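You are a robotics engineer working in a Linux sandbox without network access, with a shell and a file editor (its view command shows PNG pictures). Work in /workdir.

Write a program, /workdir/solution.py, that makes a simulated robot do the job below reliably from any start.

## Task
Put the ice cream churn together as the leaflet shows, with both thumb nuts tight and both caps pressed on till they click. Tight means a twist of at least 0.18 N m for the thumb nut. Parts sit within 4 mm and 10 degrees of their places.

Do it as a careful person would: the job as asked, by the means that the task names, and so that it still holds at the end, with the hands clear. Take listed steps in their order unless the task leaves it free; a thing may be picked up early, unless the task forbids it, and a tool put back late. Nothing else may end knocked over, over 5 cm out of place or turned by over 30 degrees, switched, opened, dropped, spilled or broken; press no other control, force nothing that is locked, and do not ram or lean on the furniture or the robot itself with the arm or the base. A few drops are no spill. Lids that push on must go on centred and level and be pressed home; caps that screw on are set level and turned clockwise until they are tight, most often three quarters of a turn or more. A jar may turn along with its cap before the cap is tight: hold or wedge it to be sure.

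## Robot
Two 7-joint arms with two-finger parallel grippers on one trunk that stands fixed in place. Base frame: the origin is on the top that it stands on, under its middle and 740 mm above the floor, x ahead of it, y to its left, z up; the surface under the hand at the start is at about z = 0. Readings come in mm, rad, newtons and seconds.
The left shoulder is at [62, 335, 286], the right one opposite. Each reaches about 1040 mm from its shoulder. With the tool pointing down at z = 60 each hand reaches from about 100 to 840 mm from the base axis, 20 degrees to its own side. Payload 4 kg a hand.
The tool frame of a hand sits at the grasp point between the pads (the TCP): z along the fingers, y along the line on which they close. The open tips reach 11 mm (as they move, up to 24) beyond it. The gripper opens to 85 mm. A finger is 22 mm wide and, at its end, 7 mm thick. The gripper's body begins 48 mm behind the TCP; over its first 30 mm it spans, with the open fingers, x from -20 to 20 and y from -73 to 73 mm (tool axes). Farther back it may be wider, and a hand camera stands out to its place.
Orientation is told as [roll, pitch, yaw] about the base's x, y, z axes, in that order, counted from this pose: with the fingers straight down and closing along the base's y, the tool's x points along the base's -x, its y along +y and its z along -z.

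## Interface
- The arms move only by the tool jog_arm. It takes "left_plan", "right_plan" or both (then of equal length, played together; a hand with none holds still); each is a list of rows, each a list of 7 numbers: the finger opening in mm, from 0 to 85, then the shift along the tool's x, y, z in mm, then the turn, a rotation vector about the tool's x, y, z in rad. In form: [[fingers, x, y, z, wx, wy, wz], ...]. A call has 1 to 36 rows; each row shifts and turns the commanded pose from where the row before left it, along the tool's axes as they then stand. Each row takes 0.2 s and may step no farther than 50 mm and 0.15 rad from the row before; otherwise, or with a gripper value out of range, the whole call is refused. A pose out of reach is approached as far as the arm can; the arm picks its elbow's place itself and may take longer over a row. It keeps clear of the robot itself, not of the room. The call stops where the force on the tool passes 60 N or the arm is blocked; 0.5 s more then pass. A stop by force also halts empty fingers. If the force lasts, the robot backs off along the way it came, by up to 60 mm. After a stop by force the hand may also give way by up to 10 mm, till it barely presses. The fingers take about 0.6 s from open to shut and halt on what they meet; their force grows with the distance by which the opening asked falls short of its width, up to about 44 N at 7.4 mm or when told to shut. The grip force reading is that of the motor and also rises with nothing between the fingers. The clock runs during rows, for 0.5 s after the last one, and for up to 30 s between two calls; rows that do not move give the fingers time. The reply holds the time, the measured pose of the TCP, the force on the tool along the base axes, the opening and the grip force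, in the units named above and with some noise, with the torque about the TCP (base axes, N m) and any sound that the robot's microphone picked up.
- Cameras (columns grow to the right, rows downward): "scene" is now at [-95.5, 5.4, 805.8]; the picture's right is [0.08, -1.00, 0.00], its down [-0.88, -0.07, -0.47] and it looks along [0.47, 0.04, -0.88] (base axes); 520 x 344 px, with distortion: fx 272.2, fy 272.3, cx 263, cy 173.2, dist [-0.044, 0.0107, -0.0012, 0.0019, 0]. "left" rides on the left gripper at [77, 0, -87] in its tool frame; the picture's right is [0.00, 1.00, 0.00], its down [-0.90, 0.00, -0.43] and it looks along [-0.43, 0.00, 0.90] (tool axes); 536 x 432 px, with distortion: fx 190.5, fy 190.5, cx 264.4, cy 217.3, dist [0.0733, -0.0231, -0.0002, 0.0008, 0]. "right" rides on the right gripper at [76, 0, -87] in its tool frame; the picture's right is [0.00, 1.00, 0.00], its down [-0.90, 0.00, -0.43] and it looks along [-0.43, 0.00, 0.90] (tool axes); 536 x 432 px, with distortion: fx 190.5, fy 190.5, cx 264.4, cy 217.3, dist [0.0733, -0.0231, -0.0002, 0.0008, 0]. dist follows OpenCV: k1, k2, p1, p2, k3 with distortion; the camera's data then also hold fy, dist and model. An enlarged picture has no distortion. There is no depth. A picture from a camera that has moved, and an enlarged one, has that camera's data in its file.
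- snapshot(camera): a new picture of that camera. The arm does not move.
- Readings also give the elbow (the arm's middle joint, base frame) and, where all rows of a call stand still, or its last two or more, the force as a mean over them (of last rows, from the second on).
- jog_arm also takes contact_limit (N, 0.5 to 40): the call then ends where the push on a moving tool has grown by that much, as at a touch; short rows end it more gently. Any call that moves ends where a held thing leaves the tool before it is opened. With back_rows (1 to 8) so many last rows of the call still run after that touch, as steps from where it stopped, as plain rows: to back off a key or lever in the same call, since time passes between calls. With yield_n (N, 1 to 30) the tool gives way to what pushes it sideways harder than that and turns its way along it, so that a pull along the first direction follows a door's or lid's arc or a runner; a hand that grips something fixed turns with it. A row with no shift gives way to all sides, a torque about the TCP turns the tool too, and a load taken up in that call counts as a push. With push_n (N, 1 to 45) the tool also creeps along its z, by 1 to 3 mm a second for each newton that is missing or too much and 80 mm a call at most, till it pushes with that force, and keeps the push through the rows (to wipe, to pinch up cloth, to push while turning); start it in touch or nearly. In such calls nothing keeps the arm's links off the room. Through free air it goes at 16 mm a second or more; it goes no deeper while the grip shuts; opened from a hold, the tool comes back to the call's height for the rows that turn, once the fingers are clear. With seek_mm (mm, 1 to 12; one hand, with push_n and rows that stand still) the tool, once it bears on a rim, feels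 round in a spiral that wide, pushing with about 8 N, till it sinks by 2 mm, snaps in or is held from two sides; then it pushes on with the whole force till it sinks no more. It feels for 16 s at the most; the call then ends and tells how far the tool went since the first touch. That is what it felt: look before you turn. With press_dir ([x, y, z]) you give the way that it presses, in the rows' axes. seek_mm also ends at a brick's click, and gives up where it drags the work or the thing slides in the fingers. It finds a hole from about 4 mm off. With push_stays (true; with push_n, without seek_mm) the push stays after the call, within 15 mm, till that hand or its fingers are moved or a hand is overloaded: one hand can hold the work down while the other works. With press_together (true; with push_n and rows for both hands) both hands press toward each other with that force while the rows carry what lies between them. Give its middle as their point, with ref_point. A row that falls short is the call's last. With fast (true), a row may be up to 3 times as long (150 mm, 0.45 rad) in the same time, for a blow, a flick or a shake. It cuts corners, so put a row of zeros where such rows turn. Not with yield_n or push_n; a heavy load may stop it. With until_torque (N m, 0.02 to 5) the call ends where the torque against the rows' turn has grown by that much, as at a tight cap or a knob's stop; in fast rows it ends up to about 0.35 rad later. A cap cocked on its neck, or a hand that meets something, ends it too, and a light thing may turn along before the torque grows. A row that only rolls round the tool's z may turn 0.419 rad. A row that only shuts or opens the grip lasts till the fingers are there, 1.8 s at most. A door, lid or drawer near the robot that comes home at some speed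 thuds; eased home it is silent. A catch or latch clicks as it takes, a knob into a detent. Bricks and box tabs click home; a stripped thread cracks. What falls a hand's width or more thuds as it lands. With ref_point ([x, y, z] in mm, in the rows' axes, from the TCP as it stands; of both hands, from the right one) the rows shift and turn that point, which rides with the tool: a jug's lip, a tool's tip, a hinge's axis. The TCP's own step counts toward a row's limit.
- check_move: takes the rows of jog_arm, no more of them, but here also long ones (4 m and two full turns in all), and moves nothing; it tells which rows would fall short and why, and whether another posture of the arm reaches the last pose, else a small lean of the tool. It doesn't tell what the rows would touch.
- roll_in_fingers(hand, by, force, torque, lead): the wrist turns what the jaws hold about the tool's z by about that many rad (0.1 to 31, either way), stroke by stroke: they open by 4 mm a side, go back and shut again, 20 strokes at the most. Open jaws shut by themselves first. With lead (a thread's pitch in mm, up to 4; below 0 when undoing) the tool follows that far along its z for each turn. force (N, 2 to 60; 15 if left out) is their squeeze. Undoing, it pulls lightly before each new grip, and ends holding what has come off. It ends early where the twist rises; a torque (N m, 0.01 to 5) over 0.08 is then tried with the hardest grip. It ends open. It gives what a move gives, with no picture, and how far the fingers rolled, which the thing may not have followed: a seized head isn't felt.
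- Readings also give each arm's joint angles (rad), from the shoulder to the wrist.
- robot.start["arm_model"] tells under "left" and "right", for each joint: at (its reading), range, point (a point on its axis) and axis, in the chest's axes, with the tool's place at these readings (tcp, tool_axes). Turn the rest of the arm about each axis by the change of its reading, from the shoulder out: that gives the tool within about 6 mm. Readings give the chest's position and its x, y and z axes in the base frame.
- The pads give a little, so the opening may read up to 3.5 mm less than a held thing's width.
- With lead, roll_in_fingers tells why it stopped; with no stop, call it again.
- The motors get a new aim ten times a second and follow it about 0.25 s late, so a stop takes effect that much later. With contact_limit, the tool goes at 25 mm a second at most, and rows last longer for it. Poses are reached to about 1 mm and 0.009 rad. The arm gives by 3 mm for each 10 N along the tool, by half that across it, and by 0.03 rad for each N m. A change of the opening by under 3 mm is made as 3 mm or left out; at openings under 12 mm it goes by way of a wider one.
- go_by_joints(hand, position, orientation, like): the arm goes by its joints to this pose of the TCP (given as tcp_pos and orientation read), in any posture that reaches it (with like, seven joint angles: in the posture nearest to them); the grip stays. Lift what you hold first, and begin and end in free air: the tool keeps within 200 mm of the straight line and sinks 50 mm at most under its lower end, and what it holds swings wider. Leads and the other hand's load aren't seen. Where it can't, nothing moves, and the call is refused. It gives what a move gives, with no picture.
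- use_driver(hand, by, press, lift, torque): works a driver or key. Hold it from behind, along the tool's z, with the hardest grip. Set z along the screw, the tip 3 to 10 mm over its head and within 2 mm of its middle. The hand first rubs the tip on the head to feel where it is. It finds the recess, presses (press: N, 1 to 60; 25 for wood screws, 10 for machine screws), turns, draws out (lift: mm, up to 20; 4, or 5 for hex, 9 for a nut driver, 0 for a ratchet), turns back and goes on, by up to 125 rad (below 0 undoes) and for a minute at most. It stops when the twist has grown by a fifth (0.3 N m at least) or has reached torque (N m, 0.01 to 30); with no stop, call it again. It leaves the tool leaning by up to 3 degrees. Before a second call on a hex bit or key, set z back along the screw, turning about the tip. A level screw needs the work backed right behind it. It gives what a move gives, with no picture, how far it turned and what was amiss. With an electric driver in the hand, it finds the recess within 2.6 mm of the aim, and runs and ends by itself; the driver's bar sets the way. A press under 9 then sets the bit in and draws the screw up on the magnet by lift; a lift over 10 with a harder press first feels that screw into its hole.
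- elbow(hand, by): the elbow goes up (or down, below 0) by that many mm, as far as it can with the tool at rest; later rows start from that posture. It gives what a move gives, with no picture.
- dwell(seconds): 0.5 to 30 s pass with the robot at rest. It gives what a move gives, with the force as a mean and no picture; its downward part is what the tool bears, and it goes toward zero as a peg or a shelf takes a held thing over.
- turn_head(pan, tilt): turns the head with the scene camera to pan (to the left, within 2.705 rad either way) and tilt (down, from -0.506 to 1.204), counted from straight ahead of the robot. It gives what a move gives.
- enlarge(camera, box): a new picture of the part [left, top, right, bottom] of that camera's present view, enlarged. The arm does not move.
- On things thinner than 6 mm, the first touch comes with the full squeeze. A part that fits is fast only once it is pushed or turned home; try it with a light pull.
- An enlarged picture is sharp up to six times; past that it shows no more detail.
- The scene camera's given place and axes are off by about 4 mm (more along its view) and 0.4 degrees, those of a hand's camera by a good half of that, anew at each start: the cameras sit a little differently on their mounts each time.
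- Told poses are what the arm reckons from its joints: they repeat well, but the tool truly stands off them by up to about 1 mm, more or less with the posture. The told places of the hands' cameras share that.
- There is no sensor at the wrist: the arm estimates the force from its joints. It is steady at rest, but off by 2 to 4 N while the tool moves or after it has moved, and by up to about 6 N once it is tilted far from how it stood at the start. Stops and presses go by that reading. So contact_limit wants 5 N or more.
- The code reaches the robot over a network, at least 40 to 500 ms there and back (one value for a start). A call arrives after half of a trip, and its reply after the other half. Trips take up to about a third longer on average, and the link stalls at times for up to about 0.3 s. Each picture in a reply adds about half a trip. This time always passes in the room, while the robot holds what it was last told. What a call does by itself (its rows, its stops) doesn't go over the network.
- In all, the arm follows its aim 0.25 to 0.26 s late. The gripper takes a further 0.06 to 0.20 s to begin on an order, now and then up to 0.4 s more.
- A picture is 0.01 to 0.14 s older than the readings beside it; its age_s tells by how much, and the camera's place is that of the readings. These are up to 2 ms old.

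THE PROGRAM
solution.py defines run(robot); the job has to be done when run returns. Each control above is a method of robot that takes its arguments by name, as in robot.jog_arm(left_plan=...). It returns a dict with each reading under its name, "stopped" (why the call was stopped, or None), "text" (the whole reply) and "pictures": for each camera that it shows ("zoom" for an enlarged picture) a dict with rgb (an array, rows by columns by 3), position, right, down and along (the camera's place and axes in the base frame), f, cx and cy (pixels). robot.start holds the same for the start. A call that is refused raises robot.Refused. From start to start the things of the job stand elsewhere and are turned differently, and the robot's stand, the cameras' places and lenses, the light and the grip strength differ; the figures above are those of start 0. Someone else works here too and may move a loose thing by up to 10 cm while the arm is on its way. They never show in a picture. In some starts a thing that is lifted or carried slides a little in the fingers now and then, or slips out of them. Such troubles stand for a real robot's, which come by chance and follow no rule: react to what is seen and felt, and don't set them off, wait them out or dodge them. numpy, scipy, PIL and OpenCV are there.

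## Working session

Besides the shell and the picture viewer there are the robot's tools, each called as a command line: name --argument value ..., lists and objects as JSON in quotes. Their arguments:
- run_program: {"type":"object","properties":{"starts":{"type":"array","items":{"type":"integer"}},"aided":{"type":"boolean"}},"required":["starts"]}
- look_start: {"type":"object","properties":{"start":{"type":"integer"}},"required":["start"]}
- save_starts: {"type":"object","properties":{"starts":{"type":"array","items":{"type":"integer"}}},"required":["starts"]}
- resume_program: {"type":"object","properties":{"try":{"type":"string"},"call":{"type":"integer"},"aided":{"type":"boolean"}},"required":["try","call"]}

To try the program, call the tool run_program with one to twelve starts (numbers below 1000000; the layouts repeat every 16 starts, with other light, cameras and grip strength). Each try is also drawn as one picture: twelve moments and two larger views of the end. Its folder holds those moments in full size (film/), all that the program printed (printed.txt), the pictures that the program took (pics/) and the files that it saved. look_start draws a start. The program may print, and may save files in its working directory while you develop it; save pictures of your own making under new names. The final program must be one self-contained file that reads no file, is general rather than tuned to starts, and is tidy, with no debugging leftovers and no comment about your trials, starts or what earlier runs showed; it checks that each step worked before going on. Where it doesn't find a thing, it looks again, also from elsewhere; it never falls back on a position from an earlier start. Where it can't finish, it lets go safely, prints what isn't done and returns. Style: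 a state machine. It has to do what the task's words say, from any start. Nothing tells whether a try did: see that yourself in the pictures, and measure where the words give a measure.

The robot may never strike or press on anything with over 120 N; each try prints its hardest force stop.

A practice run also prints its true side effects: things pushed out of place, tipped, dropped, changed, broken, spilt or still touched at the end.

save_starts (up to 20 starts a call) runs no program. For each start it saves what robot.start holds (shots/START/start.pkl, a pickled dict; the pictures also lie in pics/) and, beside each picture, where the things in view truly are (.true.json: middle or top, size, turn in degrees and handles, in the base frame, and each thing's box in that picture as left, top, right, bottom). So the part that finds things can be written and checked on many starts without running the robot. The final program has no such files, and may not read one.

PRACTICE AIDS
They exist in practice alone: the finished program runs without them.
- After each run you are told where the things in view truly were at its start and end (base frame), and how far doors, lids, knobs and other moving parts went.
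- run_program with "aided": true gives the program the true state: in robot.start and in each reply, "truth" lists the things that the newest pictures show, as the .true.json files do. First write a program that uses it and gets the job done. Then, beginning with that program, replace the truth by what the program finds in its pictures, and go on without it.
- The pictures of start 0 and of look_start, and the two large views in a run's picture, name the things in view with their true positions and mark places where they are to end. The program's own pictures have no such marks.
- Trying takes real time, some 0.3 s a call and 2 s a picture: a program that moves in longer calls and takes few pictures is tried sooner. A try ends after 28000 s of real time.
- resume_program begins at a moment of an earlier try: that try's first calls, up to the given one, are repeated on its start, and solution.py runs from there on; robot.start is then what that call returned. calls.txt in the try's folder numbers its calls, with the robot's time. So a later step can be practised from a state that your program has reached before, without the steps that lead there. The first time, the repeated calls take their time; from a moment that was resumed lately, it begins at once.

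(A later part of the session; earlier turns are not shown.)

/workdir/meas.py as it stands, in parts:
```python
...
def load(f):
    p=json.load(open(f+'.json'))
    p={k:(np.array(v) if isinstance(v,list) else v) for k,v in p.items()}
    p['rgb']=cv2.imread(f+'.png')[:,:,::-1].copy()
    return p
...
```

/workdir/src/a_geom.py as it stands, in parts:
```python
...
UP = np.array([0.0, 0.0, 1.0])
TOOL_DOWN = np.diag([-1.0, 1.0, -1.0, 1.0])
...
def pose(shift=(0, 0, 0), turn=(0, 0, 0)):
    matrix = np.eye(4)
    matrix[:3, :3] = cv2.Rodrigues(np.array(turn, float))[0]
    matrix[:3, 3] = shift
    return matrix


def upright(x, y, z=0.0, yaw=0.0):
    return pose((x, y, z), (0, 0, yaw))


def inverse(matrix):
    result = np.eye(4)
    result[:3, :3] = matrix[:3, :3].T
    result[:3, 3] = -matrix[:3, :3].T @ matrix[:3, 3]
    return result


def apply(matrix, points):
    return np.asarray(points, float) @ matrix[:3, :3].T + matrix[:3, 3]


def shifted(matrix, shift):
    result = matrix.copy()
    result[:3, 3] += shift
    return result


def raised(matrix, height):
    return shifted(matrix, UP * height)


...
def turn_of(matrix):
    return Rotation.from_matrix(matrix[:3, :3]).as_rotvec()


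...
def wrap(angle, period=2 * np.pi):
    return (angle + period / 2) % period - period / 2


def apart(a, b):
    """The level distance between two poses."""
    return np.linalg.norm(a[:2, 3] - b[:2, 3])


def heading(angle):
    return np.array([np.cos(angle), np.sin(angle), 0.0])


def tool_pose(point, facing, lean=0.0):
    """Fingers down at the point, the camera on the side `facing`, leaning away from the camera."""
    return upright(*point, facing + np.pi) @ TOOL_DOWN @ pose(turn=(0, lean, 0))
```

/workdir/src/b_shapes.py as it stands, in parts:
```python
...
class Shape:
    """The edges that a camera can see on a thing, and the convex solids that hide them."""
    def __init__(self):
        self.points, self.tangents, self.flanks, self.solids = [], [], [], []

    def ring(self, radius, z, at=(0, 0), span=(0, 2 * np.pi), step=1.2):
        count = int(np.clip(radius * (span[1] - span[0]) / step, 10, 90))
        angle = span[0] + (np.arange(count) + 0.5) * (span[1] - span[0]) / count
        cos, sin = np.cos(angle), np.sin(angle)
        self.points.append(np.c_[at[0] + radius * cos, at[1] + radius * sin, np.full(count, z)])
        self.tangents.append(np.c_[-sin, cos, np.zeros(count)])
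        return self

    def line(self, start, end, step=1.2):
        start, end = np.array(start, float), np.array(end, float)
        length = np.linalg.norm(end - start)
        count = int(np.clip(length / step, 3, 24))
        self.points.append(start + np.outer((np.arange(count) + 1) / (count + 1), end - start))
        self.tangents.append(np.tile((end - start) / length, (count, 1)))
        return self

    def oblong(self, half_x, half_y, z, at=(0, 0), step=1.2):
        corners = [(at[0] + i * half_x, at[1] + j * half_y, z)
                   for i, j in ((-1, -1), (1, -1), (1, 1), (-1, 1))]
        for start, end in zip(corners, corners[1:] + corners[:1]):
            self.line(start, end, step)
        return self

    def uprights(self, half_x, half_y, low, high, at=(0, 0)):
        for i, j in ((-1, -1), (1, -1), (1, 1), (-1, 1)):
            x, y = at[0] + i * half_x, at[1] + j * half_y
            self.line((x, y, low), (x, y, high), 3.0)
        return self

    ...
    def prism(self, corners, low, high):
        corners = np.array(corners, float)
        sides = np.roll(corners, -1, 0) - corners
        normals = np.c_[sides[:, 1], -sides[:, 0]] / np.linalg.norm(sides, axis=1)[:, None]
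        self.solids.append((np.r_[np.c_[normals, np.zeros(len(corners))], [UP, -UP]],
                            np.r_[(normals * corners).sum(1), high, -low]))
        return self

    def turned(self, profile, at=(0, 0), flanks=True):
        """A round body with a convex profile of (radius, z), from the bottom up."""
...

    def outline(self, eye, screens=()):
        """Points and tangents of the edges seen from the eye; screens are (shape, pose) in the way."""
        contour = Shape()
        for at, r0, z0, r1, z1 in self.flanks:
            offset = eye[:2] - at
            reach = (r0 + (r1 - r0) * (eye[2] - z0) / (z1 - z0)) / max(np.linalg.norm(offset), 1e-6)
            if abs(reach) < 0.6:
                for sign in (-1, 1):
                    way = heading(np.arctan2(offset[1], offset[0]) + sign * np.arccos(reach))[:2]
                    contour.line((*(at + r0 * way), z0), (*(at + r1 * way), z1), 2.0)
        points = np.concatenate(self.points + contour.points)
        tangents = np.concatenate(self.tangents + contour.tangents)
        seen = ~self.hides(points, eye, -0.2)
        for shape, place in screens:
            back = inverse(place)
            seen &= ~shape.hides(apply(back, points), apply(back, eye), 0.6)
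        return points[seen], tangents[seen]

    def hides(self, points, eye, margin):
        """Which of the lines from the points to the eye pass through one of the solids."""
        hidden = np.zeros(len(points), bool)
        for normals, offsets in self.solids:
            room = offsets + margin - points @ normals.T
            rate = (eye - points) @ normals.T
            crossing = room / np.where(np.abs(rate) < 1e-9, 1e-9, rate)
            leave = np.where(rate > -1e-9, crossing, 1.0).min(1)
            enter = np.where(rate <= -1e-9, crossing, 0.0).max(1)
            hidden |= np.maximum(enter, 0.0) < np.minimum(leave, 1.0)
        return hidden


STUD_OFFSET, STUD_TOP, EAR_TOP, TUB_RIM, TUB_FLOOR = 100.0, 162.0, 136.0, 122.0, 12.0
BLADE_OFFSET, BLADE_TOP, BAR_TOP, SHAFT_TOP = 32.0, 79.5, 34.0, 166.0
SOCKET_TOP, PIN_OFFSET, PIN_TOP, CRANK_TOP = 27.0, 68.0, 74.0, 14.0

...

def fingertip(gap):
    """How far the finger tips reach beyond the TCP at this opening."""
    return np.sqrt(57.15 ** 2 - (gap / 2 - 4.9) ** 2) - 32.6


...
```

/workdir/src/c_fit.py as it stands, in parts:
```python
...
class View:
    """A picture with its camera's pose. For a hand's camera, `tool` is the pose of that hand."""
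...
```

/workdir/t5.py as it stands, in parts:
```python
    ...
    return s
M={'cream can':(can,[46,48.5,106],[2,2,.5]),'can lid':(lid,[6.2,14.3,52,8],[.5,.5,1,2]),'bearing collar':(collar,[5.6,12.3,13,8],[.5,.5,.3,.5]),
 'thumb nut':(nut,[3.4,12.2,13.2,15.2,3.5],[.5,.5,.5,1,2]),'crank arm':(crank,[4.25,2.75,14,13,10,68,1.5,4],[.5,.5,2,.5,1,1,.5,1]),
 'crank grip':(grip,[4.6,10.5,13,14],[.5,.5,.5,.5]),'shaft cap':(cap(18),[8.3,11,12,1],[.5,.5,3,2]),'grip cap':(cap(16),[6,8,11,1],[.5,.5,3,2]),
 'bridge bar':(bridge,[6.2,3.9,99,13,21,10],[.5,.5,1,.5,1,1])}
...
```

View /workdir/pics/a.png

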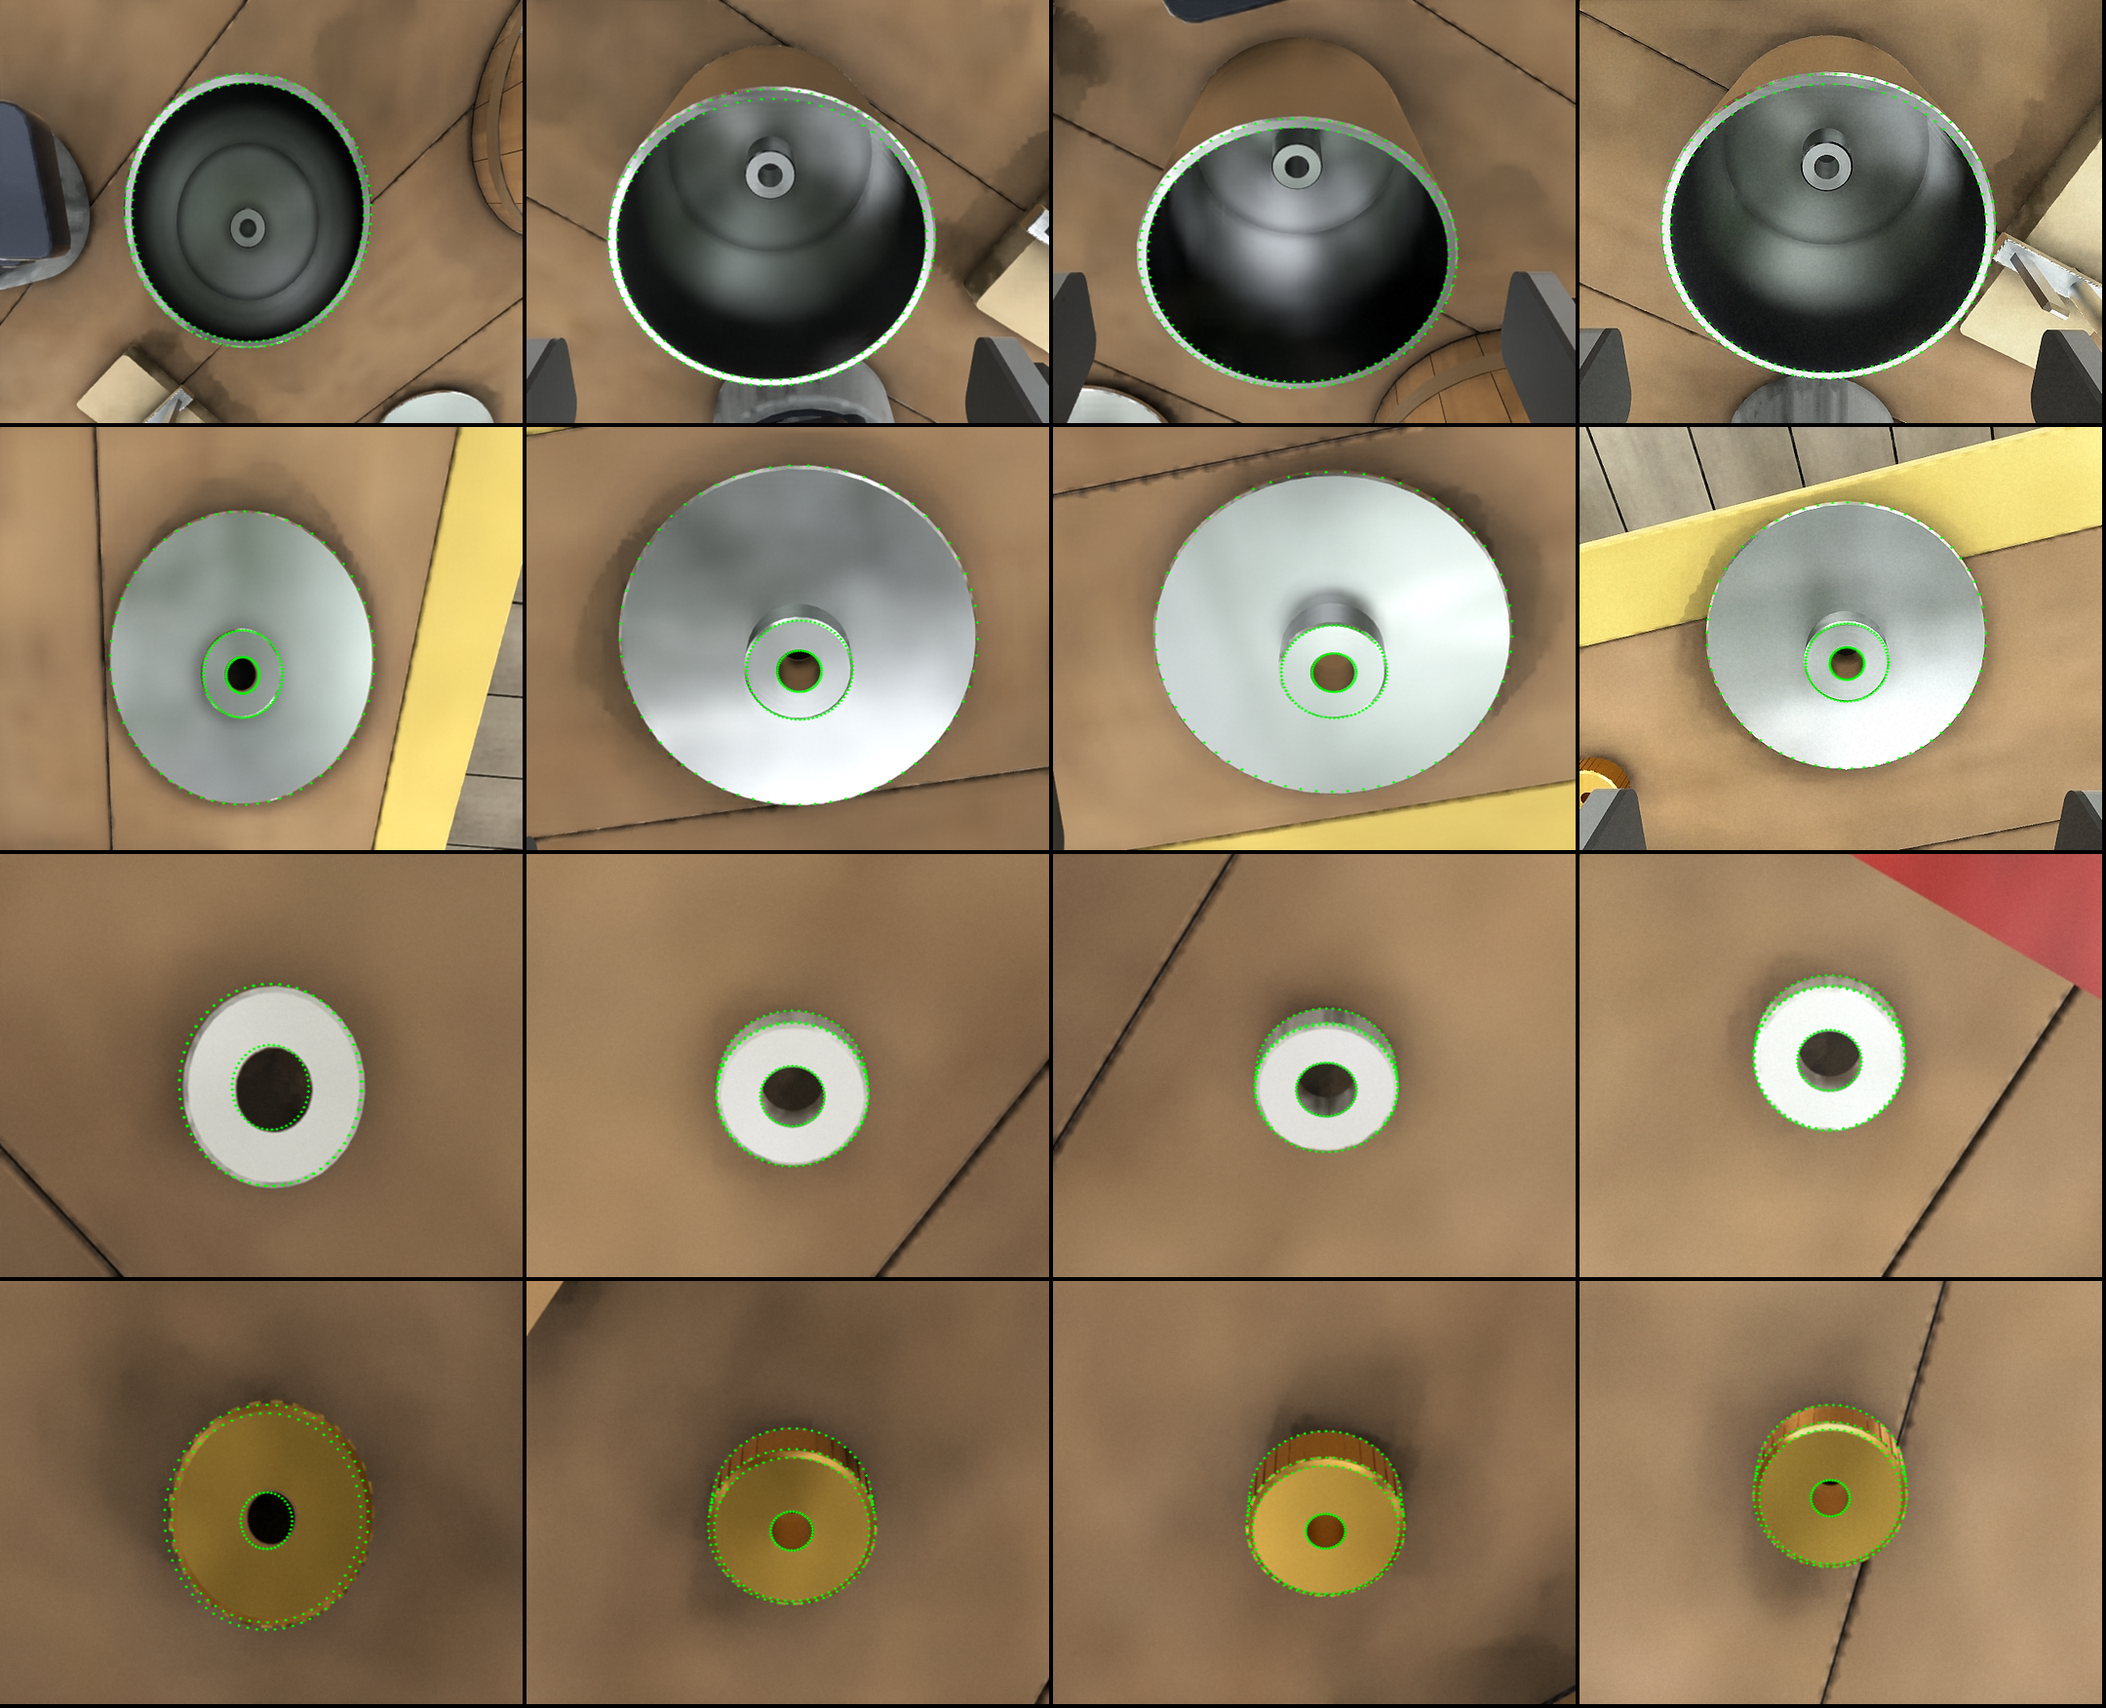

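View /workdir/pics/b.png

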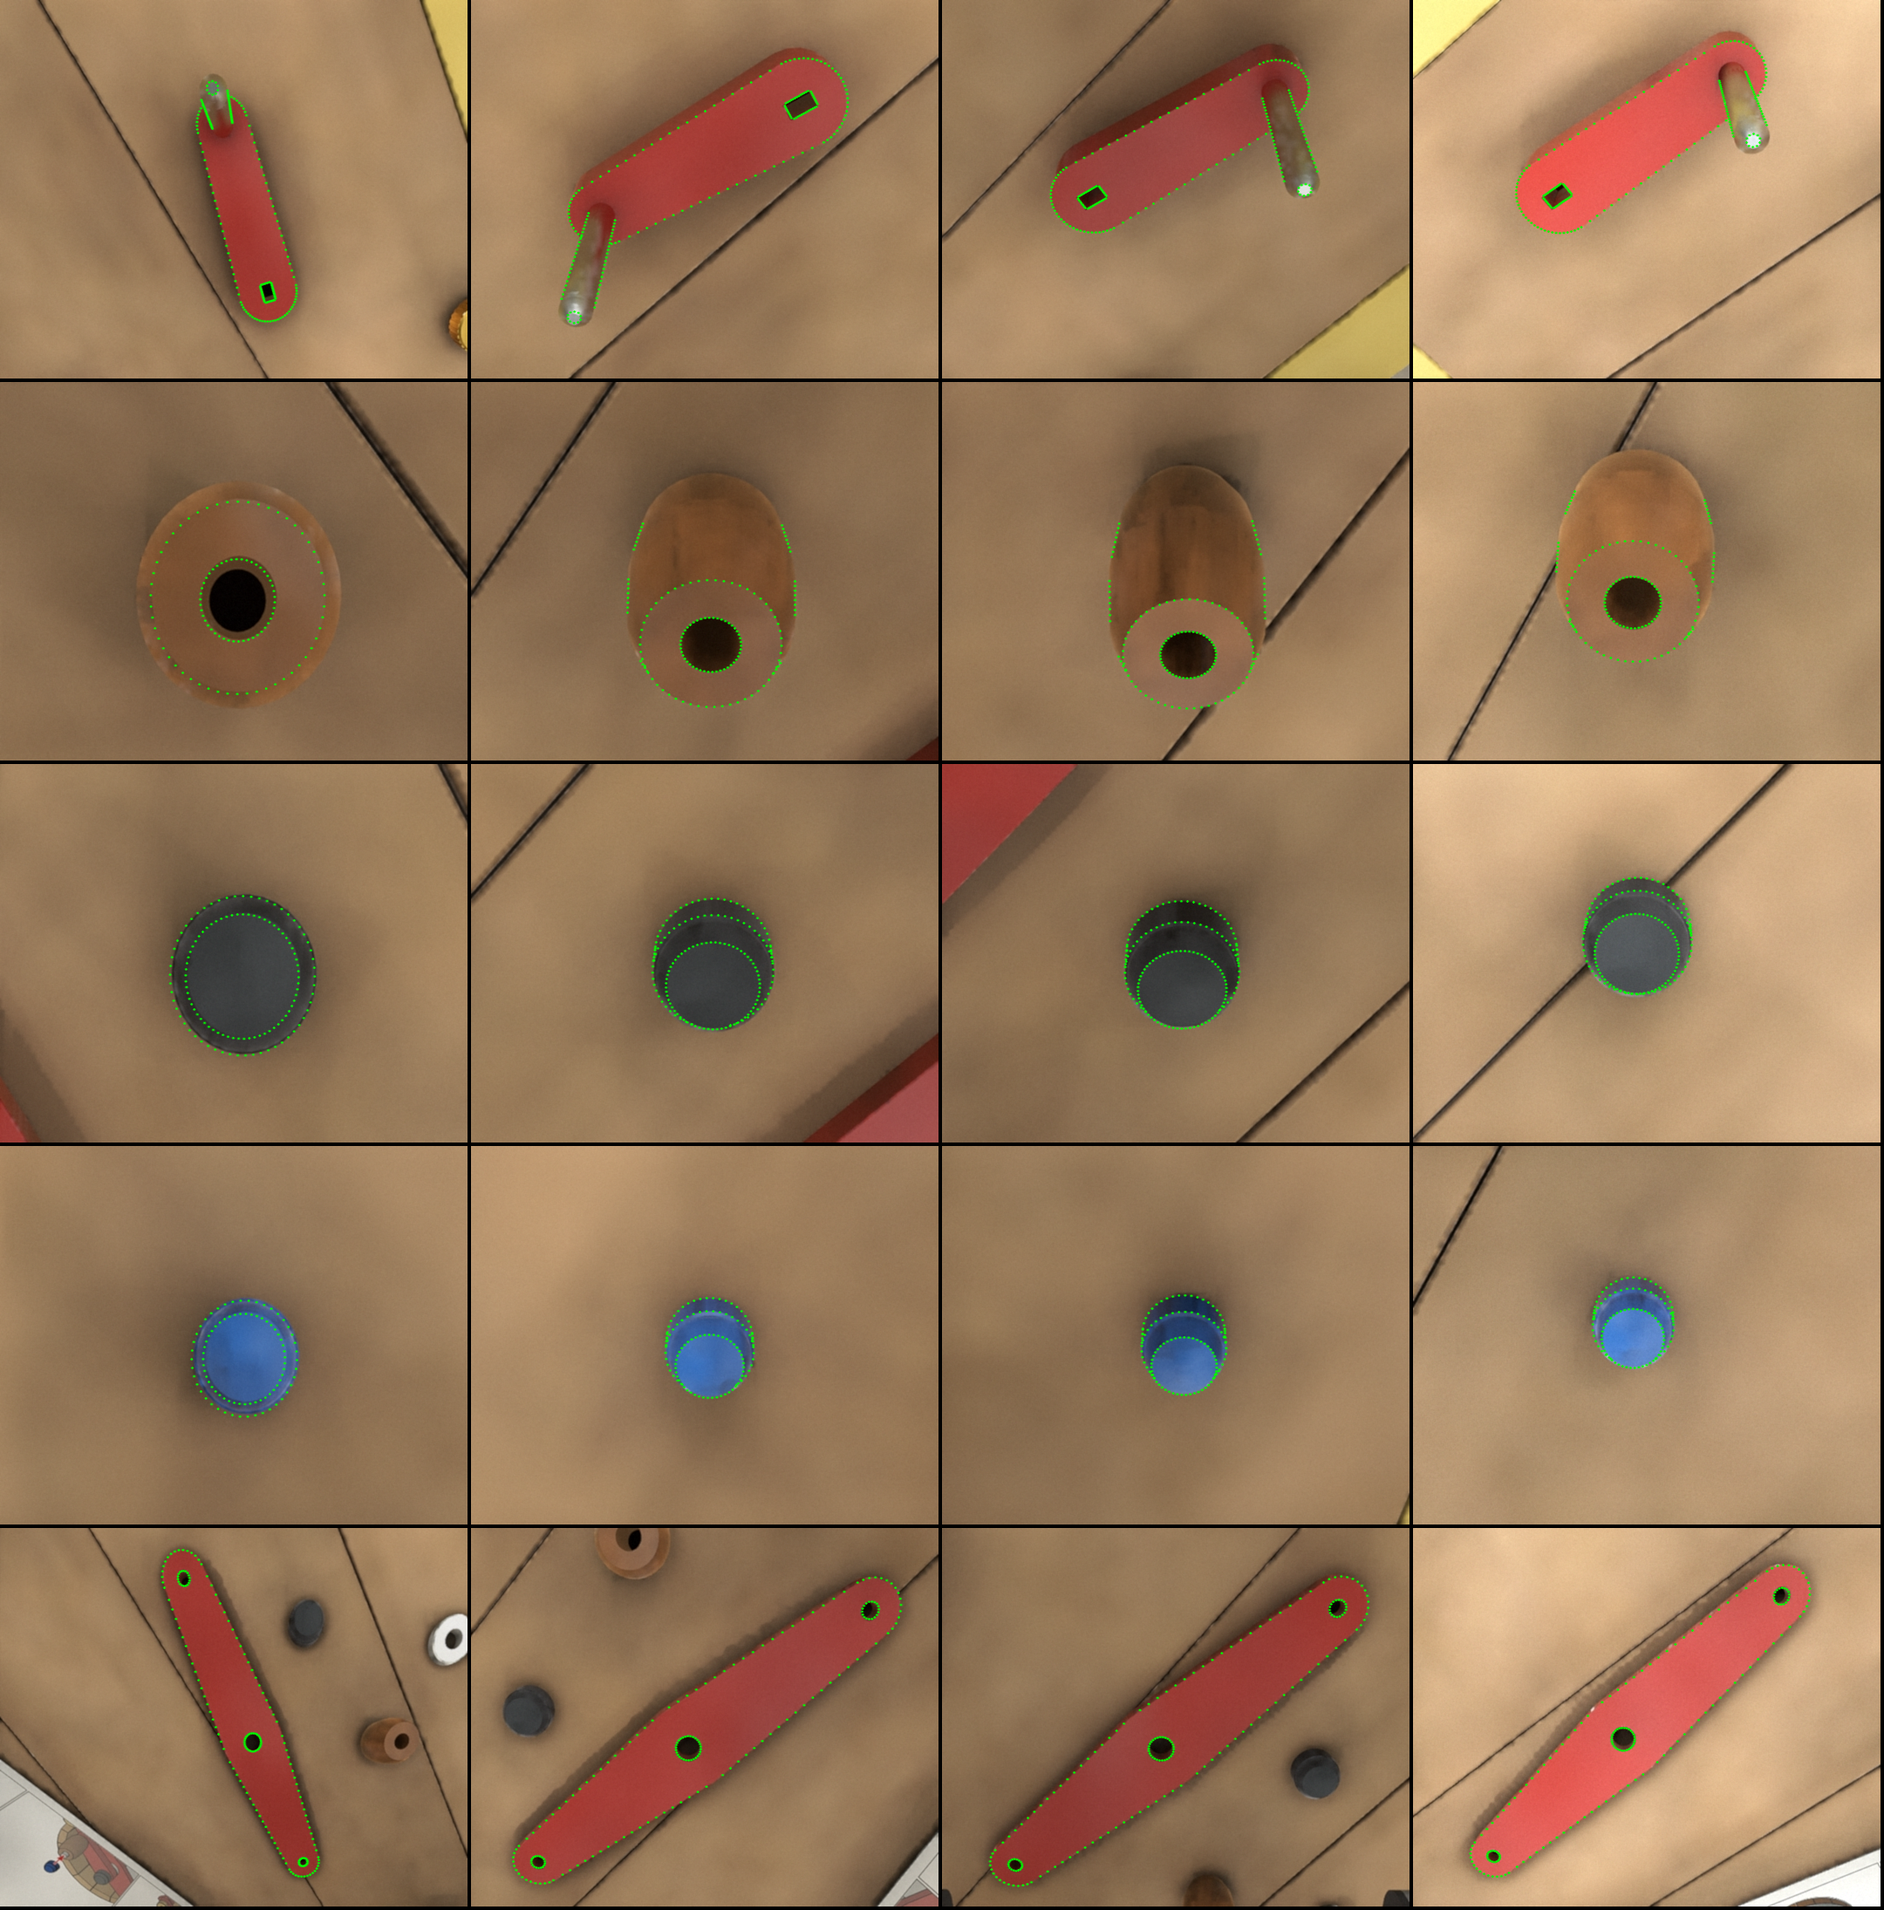

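```bash
cd /workdir && python3 - <<'EOF'
s=open('src/b_shapes.py').read()
i=s.index('STUD_OFFSET, STUD_TOP')
s=s[:i]+'''STUD_OFFSET, STUD_TOP, EAR_TOP, TUB_RIM, TUB_FLOOR = 99.0, 162.0, 138.0, 122.0, 12.0
BLADE_OFFSET, BLADE_TOP, BAR_TOP, SHAFT_TOP = 32.0, 79.5, 34.0, 166.0
SOCKET_TOP, PIN_OFFSET, PIN_TOP, CRANK_TOP = 27.0, 66.0, 74.0, 15.0


def tub_shape():
    shape = Shape()
    for sign in (-1, 1):
        stud, ear = (sign * STUD_OFFSET, 0), (sign * 100.25, 0)
        shape.oblong(12.75, 15, EAR_TOP, ear).ring(2.0, STUD_TOP, stud)
        shape.turned([(3, EAR_TOP), (3, STUD_TOP - 1.5), (2, STUD_TOP)], stud)
        shape.box((ear[0] - 12.75, -15, TUB_RIM), (ear[0] + 12.75, 15, EAR_TOP))
    return shape


def can_shape():
    shape = Shape().ring(46.9, 105.6).ring(49.6, 105.6)
    return shape.ring(5.5, SOCKET_TOP, step=1.0).ring(10.3, SOCKET_TOP, step=2.0).wall(47, 50, 105.6)


def dasher_shape():
    shape = Shape().oblong(2.7, 1.2, SHAFT_TOP, step=0.5).oblong(4, 2.5, SHAFT_TOP - 3.6, step=0.8)
    shape.uprights(4, 2.5, 139, SHAFT_TOP - 3.6).box((-4, -2.5, 138), (4, 2.5, SHAFT_TOP - 3.6))
    shape.turned([(5, BAR_TOP), (5, 136)])
    shape.oblong(44, 6, BAR_TOP, step=2.5).box((-44, -6, BAR_TOP - 8), (44, 6, BAR_TOP))
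    for sign in (-1, 1):
        x = sign * BLADE_OFFSET
        shape.oblong(3.7, 0.7, BLADE_TOP, (x, 0), 0.8).oblong(5, 2, BLADE_TOP - 4, (x, 0))
        shape.box((x - 5, -2, BAR_TOP), (x + 5, 2, BLADE_TOP - 4))
    return shape


def scraper_shape():
    shape = Shape().oblong(5.4, 2.4, 57, step=0.6).oblong(11, 6, 57).oblong(11, 6, 0, step=3)
    return shape.uprights(10.7, 5.7, 0, 57).box((-10.7, -5.7, 0), (10.7, 5.7, 57))


def lid_shape():
    shape = Shape().ring(6.05, 25, step=0.7).ring(14.5, 25).ring(51.9, 9.4, step=4)
    return shape.turned([(15, 10), (15, 25)], flanks=False).turned([(51, 6), (51, 9)], flanks=False)


def bridge_shape():
    shape = Shape().ring(5.9, 9.8)
    for sign in (-1, 1):
        at = (sign * STUD_OFFSET, 0)
        shape.ring(3.55, 9.8, at).ring(12.9, 9.8, at, (-sign * np.pi / 2, np.pi - sign * np.pi / 2), 2.5)
        for side in (-1, 1):
            shape.line((0, side * 21.2, 9.8), (at[0], side * 12.9, 9.8), 5)
    return shape.prism([(-111, -11), (0, -21), (111, -11), (111, 11), (0, 21), (-111, 11)], 0, 9.8)


def collar_shape():
    shape = Shape().ring(5.45, 8, step=0.7).ring(13, 7.6).ring(13, 0.9)
    return shape.turned([(13, 0), (13, 7.6)])


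def nut_shape():
    shape = Shape().ring(3.3, 16, step=0.5).ring(12.15, 16).ring(13.15, 15).ring(13.15, 4.8)
    return shape.turned([(13.15, 4.8), (13.15, 15), (12.15, 16)])


def crank_shape():
    top = CRANK_TOP - 0.1
    shape = Shape().oblong(4.1, 2.6, top, step=0.6).ring(13, top, span=(np.pi / 2, 1.5 * np.pi))
    shape.ring(10, top, (PIN_OFFSET, 0), (-np.pi / 2, np.pi / 2))
    for side in (-1, 1):
        shape.line((0, side * 13, top), (PIN_OFFSET, side * 10, top), 3)
    shape.ring(1.5, PIN_TOP, (PIN_OFFSET, 0))
    shape.turned([(4, top), (4, PIN_TOP - 4), (1.5, PIN_TOP)], (PIN_OFFSET, 0))
    return shape.prism([(-11, -12), (74, -9), (74, 9), (-11, 12)], 0, top)


def grip_shape():
    shape = Shape().ring(4.5, 50, step=0.6).ring(10.5, 50)
    return shape.turned([(10.5, 0), (12.9, 8), (13.9, 25), (12.9, 42), (10.5, 50)])


def shaft_cap_shape():
    shape = Shape().ring(8.3, 17).ring(11, 10.4).ring(11, 0.9)
    return shape.turned([(11, 0.9), (11, 10.4), (8.3, 17)])


def grip_cap_shape():
    shape = Shape().ring(6.05, 15, step=0.8).ring(8.05, 8.4, step=0.8).ring(8.05, 1, step=0.8)
    return shape.turned([(8.05, 1), (8.05, 8.4), (6.05, 15)])


'''+s[s.index('def fingertip'):]
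s=s.replace('''        self.points, self.tangents, self.flanks, self.solids = [], [], [], []
''','''        self.points, self.tangents, self.flanks, self.solids = [], [], [], []
        self.walls = []
''')
s=s.replace('''    def outline(self, eye''','''    def wall(self, inner, outer, height):
        """The wall of an open round vessel."""
        self.walls.append((inner, outer, height))
        return self

    def outline(self, eye''')
s=s.replace('''            hidden |= np.maximum(enter, 0.0) < np.minimum(leave, 1.0)
''','''            hidden |= np.maximum(enter, 0.0) < np.minimum(leave, 1.0)
        for inner, outer, height in self.walls:
            share = (height - points[:, 2:]) / np.maximum(eye[2] - points[:, 2:], 1e-6)
            at_rim = np.linalg.norm((points + share * (eye - points))[:, :2], axis=1)
            inside = np.linalg.norm(points[:, :2], axis=1) < inner
            hidden |= (points[:, 2] < height - 1) & np.where(inside, at_rim > inner - 1, at_rim < outer + 1)
''')
s+='''def gripper_hull(gap):
    """Points on the outside of a hand, its camera and its wrist, in the tool's frame."""
    tip, points = fingertip(gap), []
    for half, y, z in ((11, gap / 2, tip), (11, gap / 2 + 7, tip), (11, gap / 2 + 15, tip - 18),
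                       (14, gap / 2 + 18, tip - 39), (20, gap / 2 + 32, -40), (20, 0, -48), (20, 20, -48),
                       (20, 58 + gap / 6, -55), (20, 64 + gap / 9, -78)):
        points += [(x, sign * y, z) for x in (-half, 0, half) for sign in (-1, 1)]
    points += [(x, y, -73) for x in (-56, -38, 60, 82, 105) for y in (-26, 0, 26)]
    for radius, z in ((38, -78), (48, -140), (48, -200), (52, -260), (58, -320)):
        points += [radius * heading(angle) + UP * z for angle in np.arange(12) * np.pi / 6]
    return np.array(points, float)


'''
open('src/b_shapes.py','w').write(s)
EOF
cat > src/d_parts.py <<'EOF'
# ---------------------------------------------------------------------------------- parts

ROUND = np.pi / 12
TALL = 2000.0


class Kind:
    """What is known beforehand about one sort of part.

    `discs` (x, y, radius, top) cover its bulk. It looks the same after a turn by `period`.
    The fingers take it `width` apart, with their tips `tips` above its underside and `depth`
    below the top of what they pinch, after coming down `opening` apart. `spots` are the
    ways to take it: (x, y, the side that the hand's camera is on).
    """

    def __init__(self, name, shape, discs, period, width=0, opening=0, tips=0, depth=0, spots=((0, 0, 0),)):
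        self.name, self.shape, self.period = name, shape, period
        self.discs = np.array(discs, float)
        self.width, self.opening, self.tips, self.depth, self.spots = width, opening, tips, depth, spots
        self.height = self.discs[:, 3].max()
        self.hull = np.array([(x, y, 0) + radius * heading(angle) for x, y, radius, _ in self.discs
                              for angle in np.arange(12) * np.pi / 6])
        self.corners = np.concatenate([self.hull, self.hull + UP * np.repeat(self.discs[:, 3:], 12, 0)])

    def holds(self, lean):
        """The poses that the tool can take on the part, in the part's frame."""
        sideways = 7 * np.clip(lean / 0.3, -1, 1)
        height = self.tips + 11 * abs(np.sin(lean))
        return [tool_pose((x, y, height) + sideways * heading(facing), facing, lean)
                @ pose((0, 0, -fingertip(self.width))) for x, y, facing in self.spots]


TUB = Kind("tub", tub_shape(), [(0, 0, 89, TUB_RIM)] + [
    disc for x in (-100, 100) for disc in ((x, 0, 19, EAR_TOP), (x, 0, 5, STUD_TOP))], np.pi)
CAN = Kind("cream can", can_shape(), [(0, 0, 50, 106)], ROUND, 4, 26, 82, 24,
           [(0, -48, 0), (0, 48, 0)])
DASHER = Kind("dasher", dasher_shape(), [(0, 0, 5, SHAFT_TOP)] + [
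    disc for x in (-1, 1) for disc in ((x * 32, 0, 6, 80), (x * 37, 0, 9, 34), (x * 18, 0, 9, 34))],
    np.pi, 5, 26, 140, 26)
SCRAPER = Kind("scraper", scraper_shape(), [(-5, 0, 8, 57), (5, 0, 8, 57)], np.pi, 12, 30, 42, 15,
               [(-2, 0, 0)])
LID = Kind("lid", lid_shape(), [(0, 0, 52, 10), (0, 0, 15, 25)], ROUND, 30, 52, 12, 13)
BRIDGE = Kind("bridge", bridge_shape(), [(x, 0, 21.5 - 0.08 * abs(x), 10) for x in range(-99, 100, 18)],
              np.pi, 42, 62, 2, 8)
COLLAR = Kind("collar", collar_shape(), [(0, 0, 13, 8)], ROUND, 26, 44, 1.7, 6.3)
NUT = Kind("thumb nut", nut_shape(), [(0, 0, 13, 16)], ROUND, 26, 44, 3.5, 12.5)
CRANK = Kind("crank arm", crank_shape(), [(x, 0, 13 - x / 22, CRANK_TOP) for x in (0, 17, 33, 50, 66)]
             + [(PIN_OFFSET, 0, 4, PIN_TOP)], 2 * np.pi, 26, 44, 2.5, 12.5, [(4, 0, np.pi), (4, 0, 0)])
SHAFT_CAP = Kind("shaft cap", shaft_cap_shape(), [(0, 0, 11, 18)], ROUND, 22, 40, 3, 15)
GRIP = Kind("crank grip", grip_shape(), [(0, 0, 14, 50)], ROUND, 28, 46, 14, 36)
GRIP_CAP = Kind("grip cap", grip_cap_shape(), [(0, 0, 8, 16)], ROUND, 16, 34, 3, 13)


class Part:
    """One thing on the table and where it was last seen."""

    def __init__(self, kind, place):
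        self.kind, self.place, self.fitted = kind, place, False

    def discs(self):
        discs = self.kind.discs
        tops = apply(self.place, discs[:, [0, 1, 3]])
        return np.c_[tops[:, :2], discs[:, 2], tops[:, 2]]


def turns_of(place, period):
    return [place @ upright(0, 0, 0, yaw) for yaw in np.arange(0, 2 * np.pi - 1e-6, period)]


def level_gaps(points, discs):
    return np.hypot(points[:, :1] - discs[:, 0], points[:, 1:2] - discs[:, 1]) - discs[:, 2]


def clearance(points, discs):
    """How far the points stay beside or above the discs."""
    return np.maximum(level_gaps(points, discs), points[:, 2:] - discs[:, 3]).min()


def headroom(points, discs, beside):
    """How far the points stay above the table and above those discs that they come near."""
    beside = np.where(discs[:, 3] < TALL, beside, 0)
    floors = np.where(level_gaps(points, discs) < beside, discs[:, 3], 0.0).max(1)
    return (points[:, 2] - floors).min()


EOF
cat > src/e_hand.py <<'EOF'
# ---------------------------------------------------------------------------------- hands

ROW_SHIFT, ROW_TURN, ROWS_PER_CALL = 46.0, 0.14, 36
UPPER_ARM, FOREARM, WRIST_BACK = 421.0, 314.0, 310.0
NEAREST, FARTHEST, WRIST_BEND, WRIST_TWIST = 252.0, 724.0, 1.97, 2.75


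class Trouble(Exception):
    """A step did not go as it should."""


class Hand:
    """One arm with its gripper and camera, and the part that it holds, if any."""

    def __init__(self, robot, name, hands):
        self.robot, self.name, self.hands = robot, name, hands
        self.side = 1 if name == "left" else -1
        self.read(robot.start)
        self.shoulder = np.add(robot.start["chest position"], robot.start["arm_model"][name]["point"][1])
        self.aim, self.opening = self.tool.copy(), 85.0
        self.lens = View(robot.start["pictures"][name])
        self.mount, self.correction = inverse(self.tool) @ self.lens.told, np.eye(4)
        self.calibrated = False
        self.load, self.in_hand = None, None
        self.rest = self.from_polar((0.35 * self.side, 340, 420, 0, 0))

    # Readings and orders

    def read(self, reply):
        self.tool = np.eye(4)
        self.tool[:3, :3] = Rotation.from_euler("xyz", reply[self.name + "_orientation"]).as_matrix()
        self.tool = shifted(self.tool @ TOOL_DOWN, reply[self.name + "_tcp_pos"])
        self.gap = reply[self.name + "_finger_gap"]
        self.force = np.array(reply[self.name + "_wrist_force"])
        self.joints = np.array(reply[self.name + "_joint angles"])
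        self.elbow = np.array(reply[self.name + "_elbow"])

    def call(self, control, **arguments):
        reply = getattr(self.robot, control)(**arguments)
        for hand in self.hands.values():
            hand.read(reply)
        return reply

    def plan(self, poses):
        rows, last = [], self.aim
        for target in poses:
            step = inverse(last) @ target
            rows.append([float(value) for value in (self.opening, *step[:3, 3], *turn_of(step))])
            last = target
        return {self.name + "_plan": rows}

    def follow(self, poses, **options):
        """Move through poses that lie at most one row apart. Returns why it stopped early, if it did."""
        for first in range(0, len(poses), ROWS_PER_CALL):
            rows = poses[first:first + ROWS_PER_CALL]
            reply = self.call("jog_arm", **self.plan(rows), **options)
            self.aim, self.told = rows[-1], reply["text"]
            if reply["stopped"] or "out of reach" in reply["text"]:
                self.aim = self.tool.copy()
                return reply["stopped"] or "out of reach"
        return None

    def move(self, poses):
        """Move through free air and come to rest."""
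        stop = self.follow(poses + poses[-1:] * 2)
        if stop:
            raise Trouble(f"the {self.name} hand was stopped: {stop}")

    def straight(self, target, step=ROW_SHIFT, start=None):
        start = self.aim if start is None else start
        shift, turn = target[:3, 3] - start[:3, 3], turn_of(inverse(start) @ target)
        count = max(1, int(np.ceil(max(np.linalg.norm(shift) / step, np.linalg.norm(turn) / ROW_TURN))))
        return [shifted(start @ pose(turn=turn * k / count), shift * k / count) for k in range(1, count + 1)]

    def go(self, target, step=20.0):
        self.move(self.straight(target, step))

    def go_exactly(self, target, point, tolerance=0.3):
        """Come down onto a pose until a point, given in the tool's frame, is right over its place."""
        aim = target
        for _ in range(4):
            above = raised(aim, 4)
            self.move(self.straight(above, 12) + [above] + self.straight(aim, 2, above))
            miss = (apply(target, point) - apply(self.tool, point)) * (1, 1, 0)
            if np.linalg.norm(miss) < tolerance:
                break
            aim = shifted(aim, 0.8 * miss)

    def set_fingers(self, opening):
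        self.opening = float(opening)
        self.follow([self.aim] * 3)

    # Reach

    def polar(self, tool):
        """Bearing and distance from the shoulder, height, the camera's side against that bearing, lean."""
        offset = tool[:2, 3] - self.shoulder[:2]
        bearing = np.arctan2(offset[1], offset[0])
        facing = np.arctan2(-tool[0, 1], tool[1, 1]) + np.pi
        lean = np.arctan2(tool[:3, 2] @ heading(facing), -tool[2, 2])
        return np.array([bearing, np.linalg.norm(offset), tool[2, 3], wrap(facing - bearing), lean])

    def from_polar(self, values):
        bearing, distance, z, twist, lean = values
        point = self.shoulder * (1, 1, 0) + distance * heading(bearing) + UP * z
        return tool_pose(point, bearing + twist, lean)

    def wrist_offset(self, tool):
        return apply(tool, (0, 0, -WRIST_BACK)) - self.shoulder

    def highest_elbow(self, tool):
        """Where the elbow is, counted from the shoulder, when it stands as high as it can."""
        wrist = self.wrist_offset(tool)
        span = np.linalg.norm(wrist)
        along = (span ** 2 + UPPER_ARM ** 2 - FOREARM ** 2) / (2 * span)
        upward = UP - wrist * wrist[2] / span ** 2
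        upward /= max(np.linalg.norm(upward), 1e-6)
        return wrist * along / span + upward * np.sqrt(max(UPPER_ARM ** 2 - along ** 2, 0))

    def spare_reach(self, tool):
        """Roughly how many mm the pose lies within the arm's range."""
        wrist = self.wrist_offset(tool)
        span = np.linalg.norm(wrist)
        bend = np.arccos(np.clip((wrist - self.highest_elbow(tool)) @ tool[:3, 2] / FOREARM, -1, 1))
        return min(span - NEAREST, FARTHEST - span, 300 * (WRIST_BEND - bend), np.hypot(*wrist[:2]) - 110)

    def effort(self, poses, hull, discs):
        """How awkward it is to take these poses among the discs; infinite where it cannot be done."""
        reach = min(self.spare_reach(tool) for tool in poses)
        twist = abs(self.polar(poses[0])[3])
        if reach < 0 or twist > WRIST_TWIST:
            return np.inf
        room = min(clearance(apply(tool, hull), discs) for tool in poses)
        if room < 2:
            return np.inf
        return 40 / (reach + 10) + 20 / room + 0.15 * twist ** 2

    # Travel

    def hull(self):
        if self.load is None:
            return gripper_hull(self.opening)
        return np.concatenate([gripper_hull(self.gap), apply(self.in_hand, self.load.kind.hull)])

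    def within_reach(self, station):
        """The station, moved toward or away from the shoulder as far as the arm's range asks."""
        station = station.copy()
        for _ in range(30):
            tool = self.from_polar(station)
            if self.spare_reach(tool) >= 0:
                break
            station[1] += 6 if np.linalg.norm(self.wrist_offset(tool)) < 480 else -6
        return station

    def leg(self, first, last, bulge=0.0):
        """Poses from one station to another, starting and ending gently."""
        change = last - first
        length = np.linalg.norm([change[0] * max(first[1], last[1]), change[1], change[2]]) + 2 * abs(bulge)
        turn = abs(change[0] + change[3]) + abs(change[4])
        rows = max(length / (0.8 * ROW_SHIFT), turn / (0.9 * ROW_TURN))
        if rows < 0.02:
            return []
        speeds = np.r_[0.3, 0.7, np.ones(int(max(np.ceil(rows) - 2, 0))), 0.7, 0.3]
        poses = []
        for share in np.cumsum(speeds) / speeds.sum():
            station = first + share * change + (0, bulge * np.sin(np.pi * share), 0, 0, 0)
            poses.append(self.from_polar(self.within_reach(station)))
        return poses

    def route(self, goal, discs, hull=None, start=None):
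        """A way up, round the shoulder and down to the goal that keeps clear of the discs, or None."""
        hull = self.hull() if hull is None else hull
        first, last = self.polar(self.aim if start is None else start), self.polar(goal)
        if start is None and abs(first[3]) > 2:
            first[3] = abs(first[3]) * np.sign(-self.side * self.joints[6])
        for beside, above in ((60, 30), (20, 15)):
            for bulge in (0, -90, 90, -180, 180):
                top_first, top_last = first.copy(), last.copy()
                top_first[2] = top_last[2] = max(first[2], last[2])
                for _ in range(4):
                    across = self.leg(top_first, top_last, bulge) or [self.from_polar(top_first)]
                    lack = above - min(headroom(apply(tool, hull), discs, beside) for tool in across)
                    if lack < 1 or lack > 500:
                        break
                    top_first[2] = top_last[2] = top_first[2] + lack
                if lack < 1:
                    poses = self.leg(first, top_first) + across + self.leg(top_last, last)
                    if all(self.spare_reach(tool) >= 0 and clearance(apply(tool, hull), discs) > 1
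                           for tool in poses[2:]):
                        return self.in_rows(poses + [goal], start)
        return None

    def in_rows(self, poses, start=None):
        rows = [self.aim if start is None else start]
        for target in poses:
            rows += self.straight(target, start=rows[-1])
        return rows[1:]

    def can_follow(self, poses):
        """Ask the robot whether the arm gets through the poses."""
        picks = np.unique(np.linspace(0, len(poses) - 1, ROWS_PER_CALL).astype(int))
        try:
            reply = self.robot.check_move(**self.plan([poses[k] for k in picks]))
        except self.robot.Refused:
            return False
        return "fall short" not in reply["text"]

    def raise_elbow(self):
        lack = self.shoulder[2] + self.highest_elbow(self.tool)[2] - self.elbow[2]
        if lack > 25:
            self.call("elbow", hand=self.name, by=float(lack))

    def travel(self, goal, discs):
        poses = self.route(goal, discs)
        if poses is None:
            raise Trouble(f"the {self.name} hand has no free way")
        self.move(poses)
        self.raise_elbow()

    # Looking

    def view(self, picture):
        return View(picture, self.tool.copy(), self.gap, self.correction)

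    def snapshot(self):
        return self.view(self.robot.snapshot(camera=self.name)["pictures"][self.name])

    def close_up(self, points, margin):
        """An enlarged picture of the points with a margin in mm round them."""
        points = apply(inverse(self.tool @ self.mount @ self.correction), np.atleast_2d(points))
        pixels = self.lens.pixels(points)
        box = frame_round(self.lens, pixels, margin * self.lens.focal[0] / max(points[:, 2].min(), 50))
        return self.view(self.robot.enlarge(camera=self.name, box=box)["pictures"]["zoom"])


def frame_round(lens, pixels, margin):
    """A box of the picture's own proportions that holds the pixels."""
    size = np.array(lens.rgb.shape[1::-1], float)
    low, high = np.clip([pixels.min(0) - margin, pixels.max(0) + margin], 0, size)
    extent = size * np.clip(((high - low) / size).max(), 1 / 6, 1)
    corner = np.clip((low + high - extent) / 2, 0, size - extent)
    return [int(value) for value in (*corner, *(corner + extent))]


EOF
python3 -c "
import pickle
s=pickle.load(open('shots/0/start.pkl','rb'))
print(s['arm_model']['left'])
print(s.keys())
"
```

```text
{'at': [0.39375, 0.2817, 0.8875, 1.38265, -0.21764, 1.57813, -2.66896], 'range': [[-3.05433, 3.05433], [-2.19911, 2.19911], [-3.05433, 3.05433], [0.03491, 2.53073], [-3.05433, 3.05433], [-2.04204, 2.04204], [-3.05433, 3.05433]], 'point': [[60.0, 330.0, -128.3], [62.1, 335.0, 0.0], [118.5, 318.4, 202.1], [175.4, 290.4, 402.8], [363.8, 379.7, 403.0], [458.2, 427.8, 403.7], [458.3, 427.6, 236.3]], 'axis': [[0.0, 0.0, -1.0], [0.3836, 0.9235, 0.0], [0.2567, -0.1066, 0.9606], [-0.4457, 0.8688, 0.2156], [0.8904, 0.455, 0.0072], [-0.455, 0.8905, -0.0004], [0.0001, -0.0004, -1.0]], 'slides': [False, False, False, False, False, False, False], 'tcp':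 [458.3, 427.5, 94.2], 'tool_axes': [[-1.0, 0.0002, -0.0001], [0.0002, 1.0, -0.0004], [0.0001, -0.0004, -1.0]]}
dict_keys(['stopped', 'text', 'clock', 'left_tcp_pos', 'left_orientation', 'left_wrist_force', 'left_wrist_torque', 'left_finger_gap', 'left_gripper_force', 'left_joint angles', 'left_elbow', 'right_tcp_pos', 'right_orientation', 'right_wrist_force', 'right_wrist_torque', 'right_finger_gap', 'right_gripper_force', 'right_joint angles', 'right_elbow', 'chest position', 'chest axes', 'head pan, tilt', 'pictures', 'arm_model'])
```

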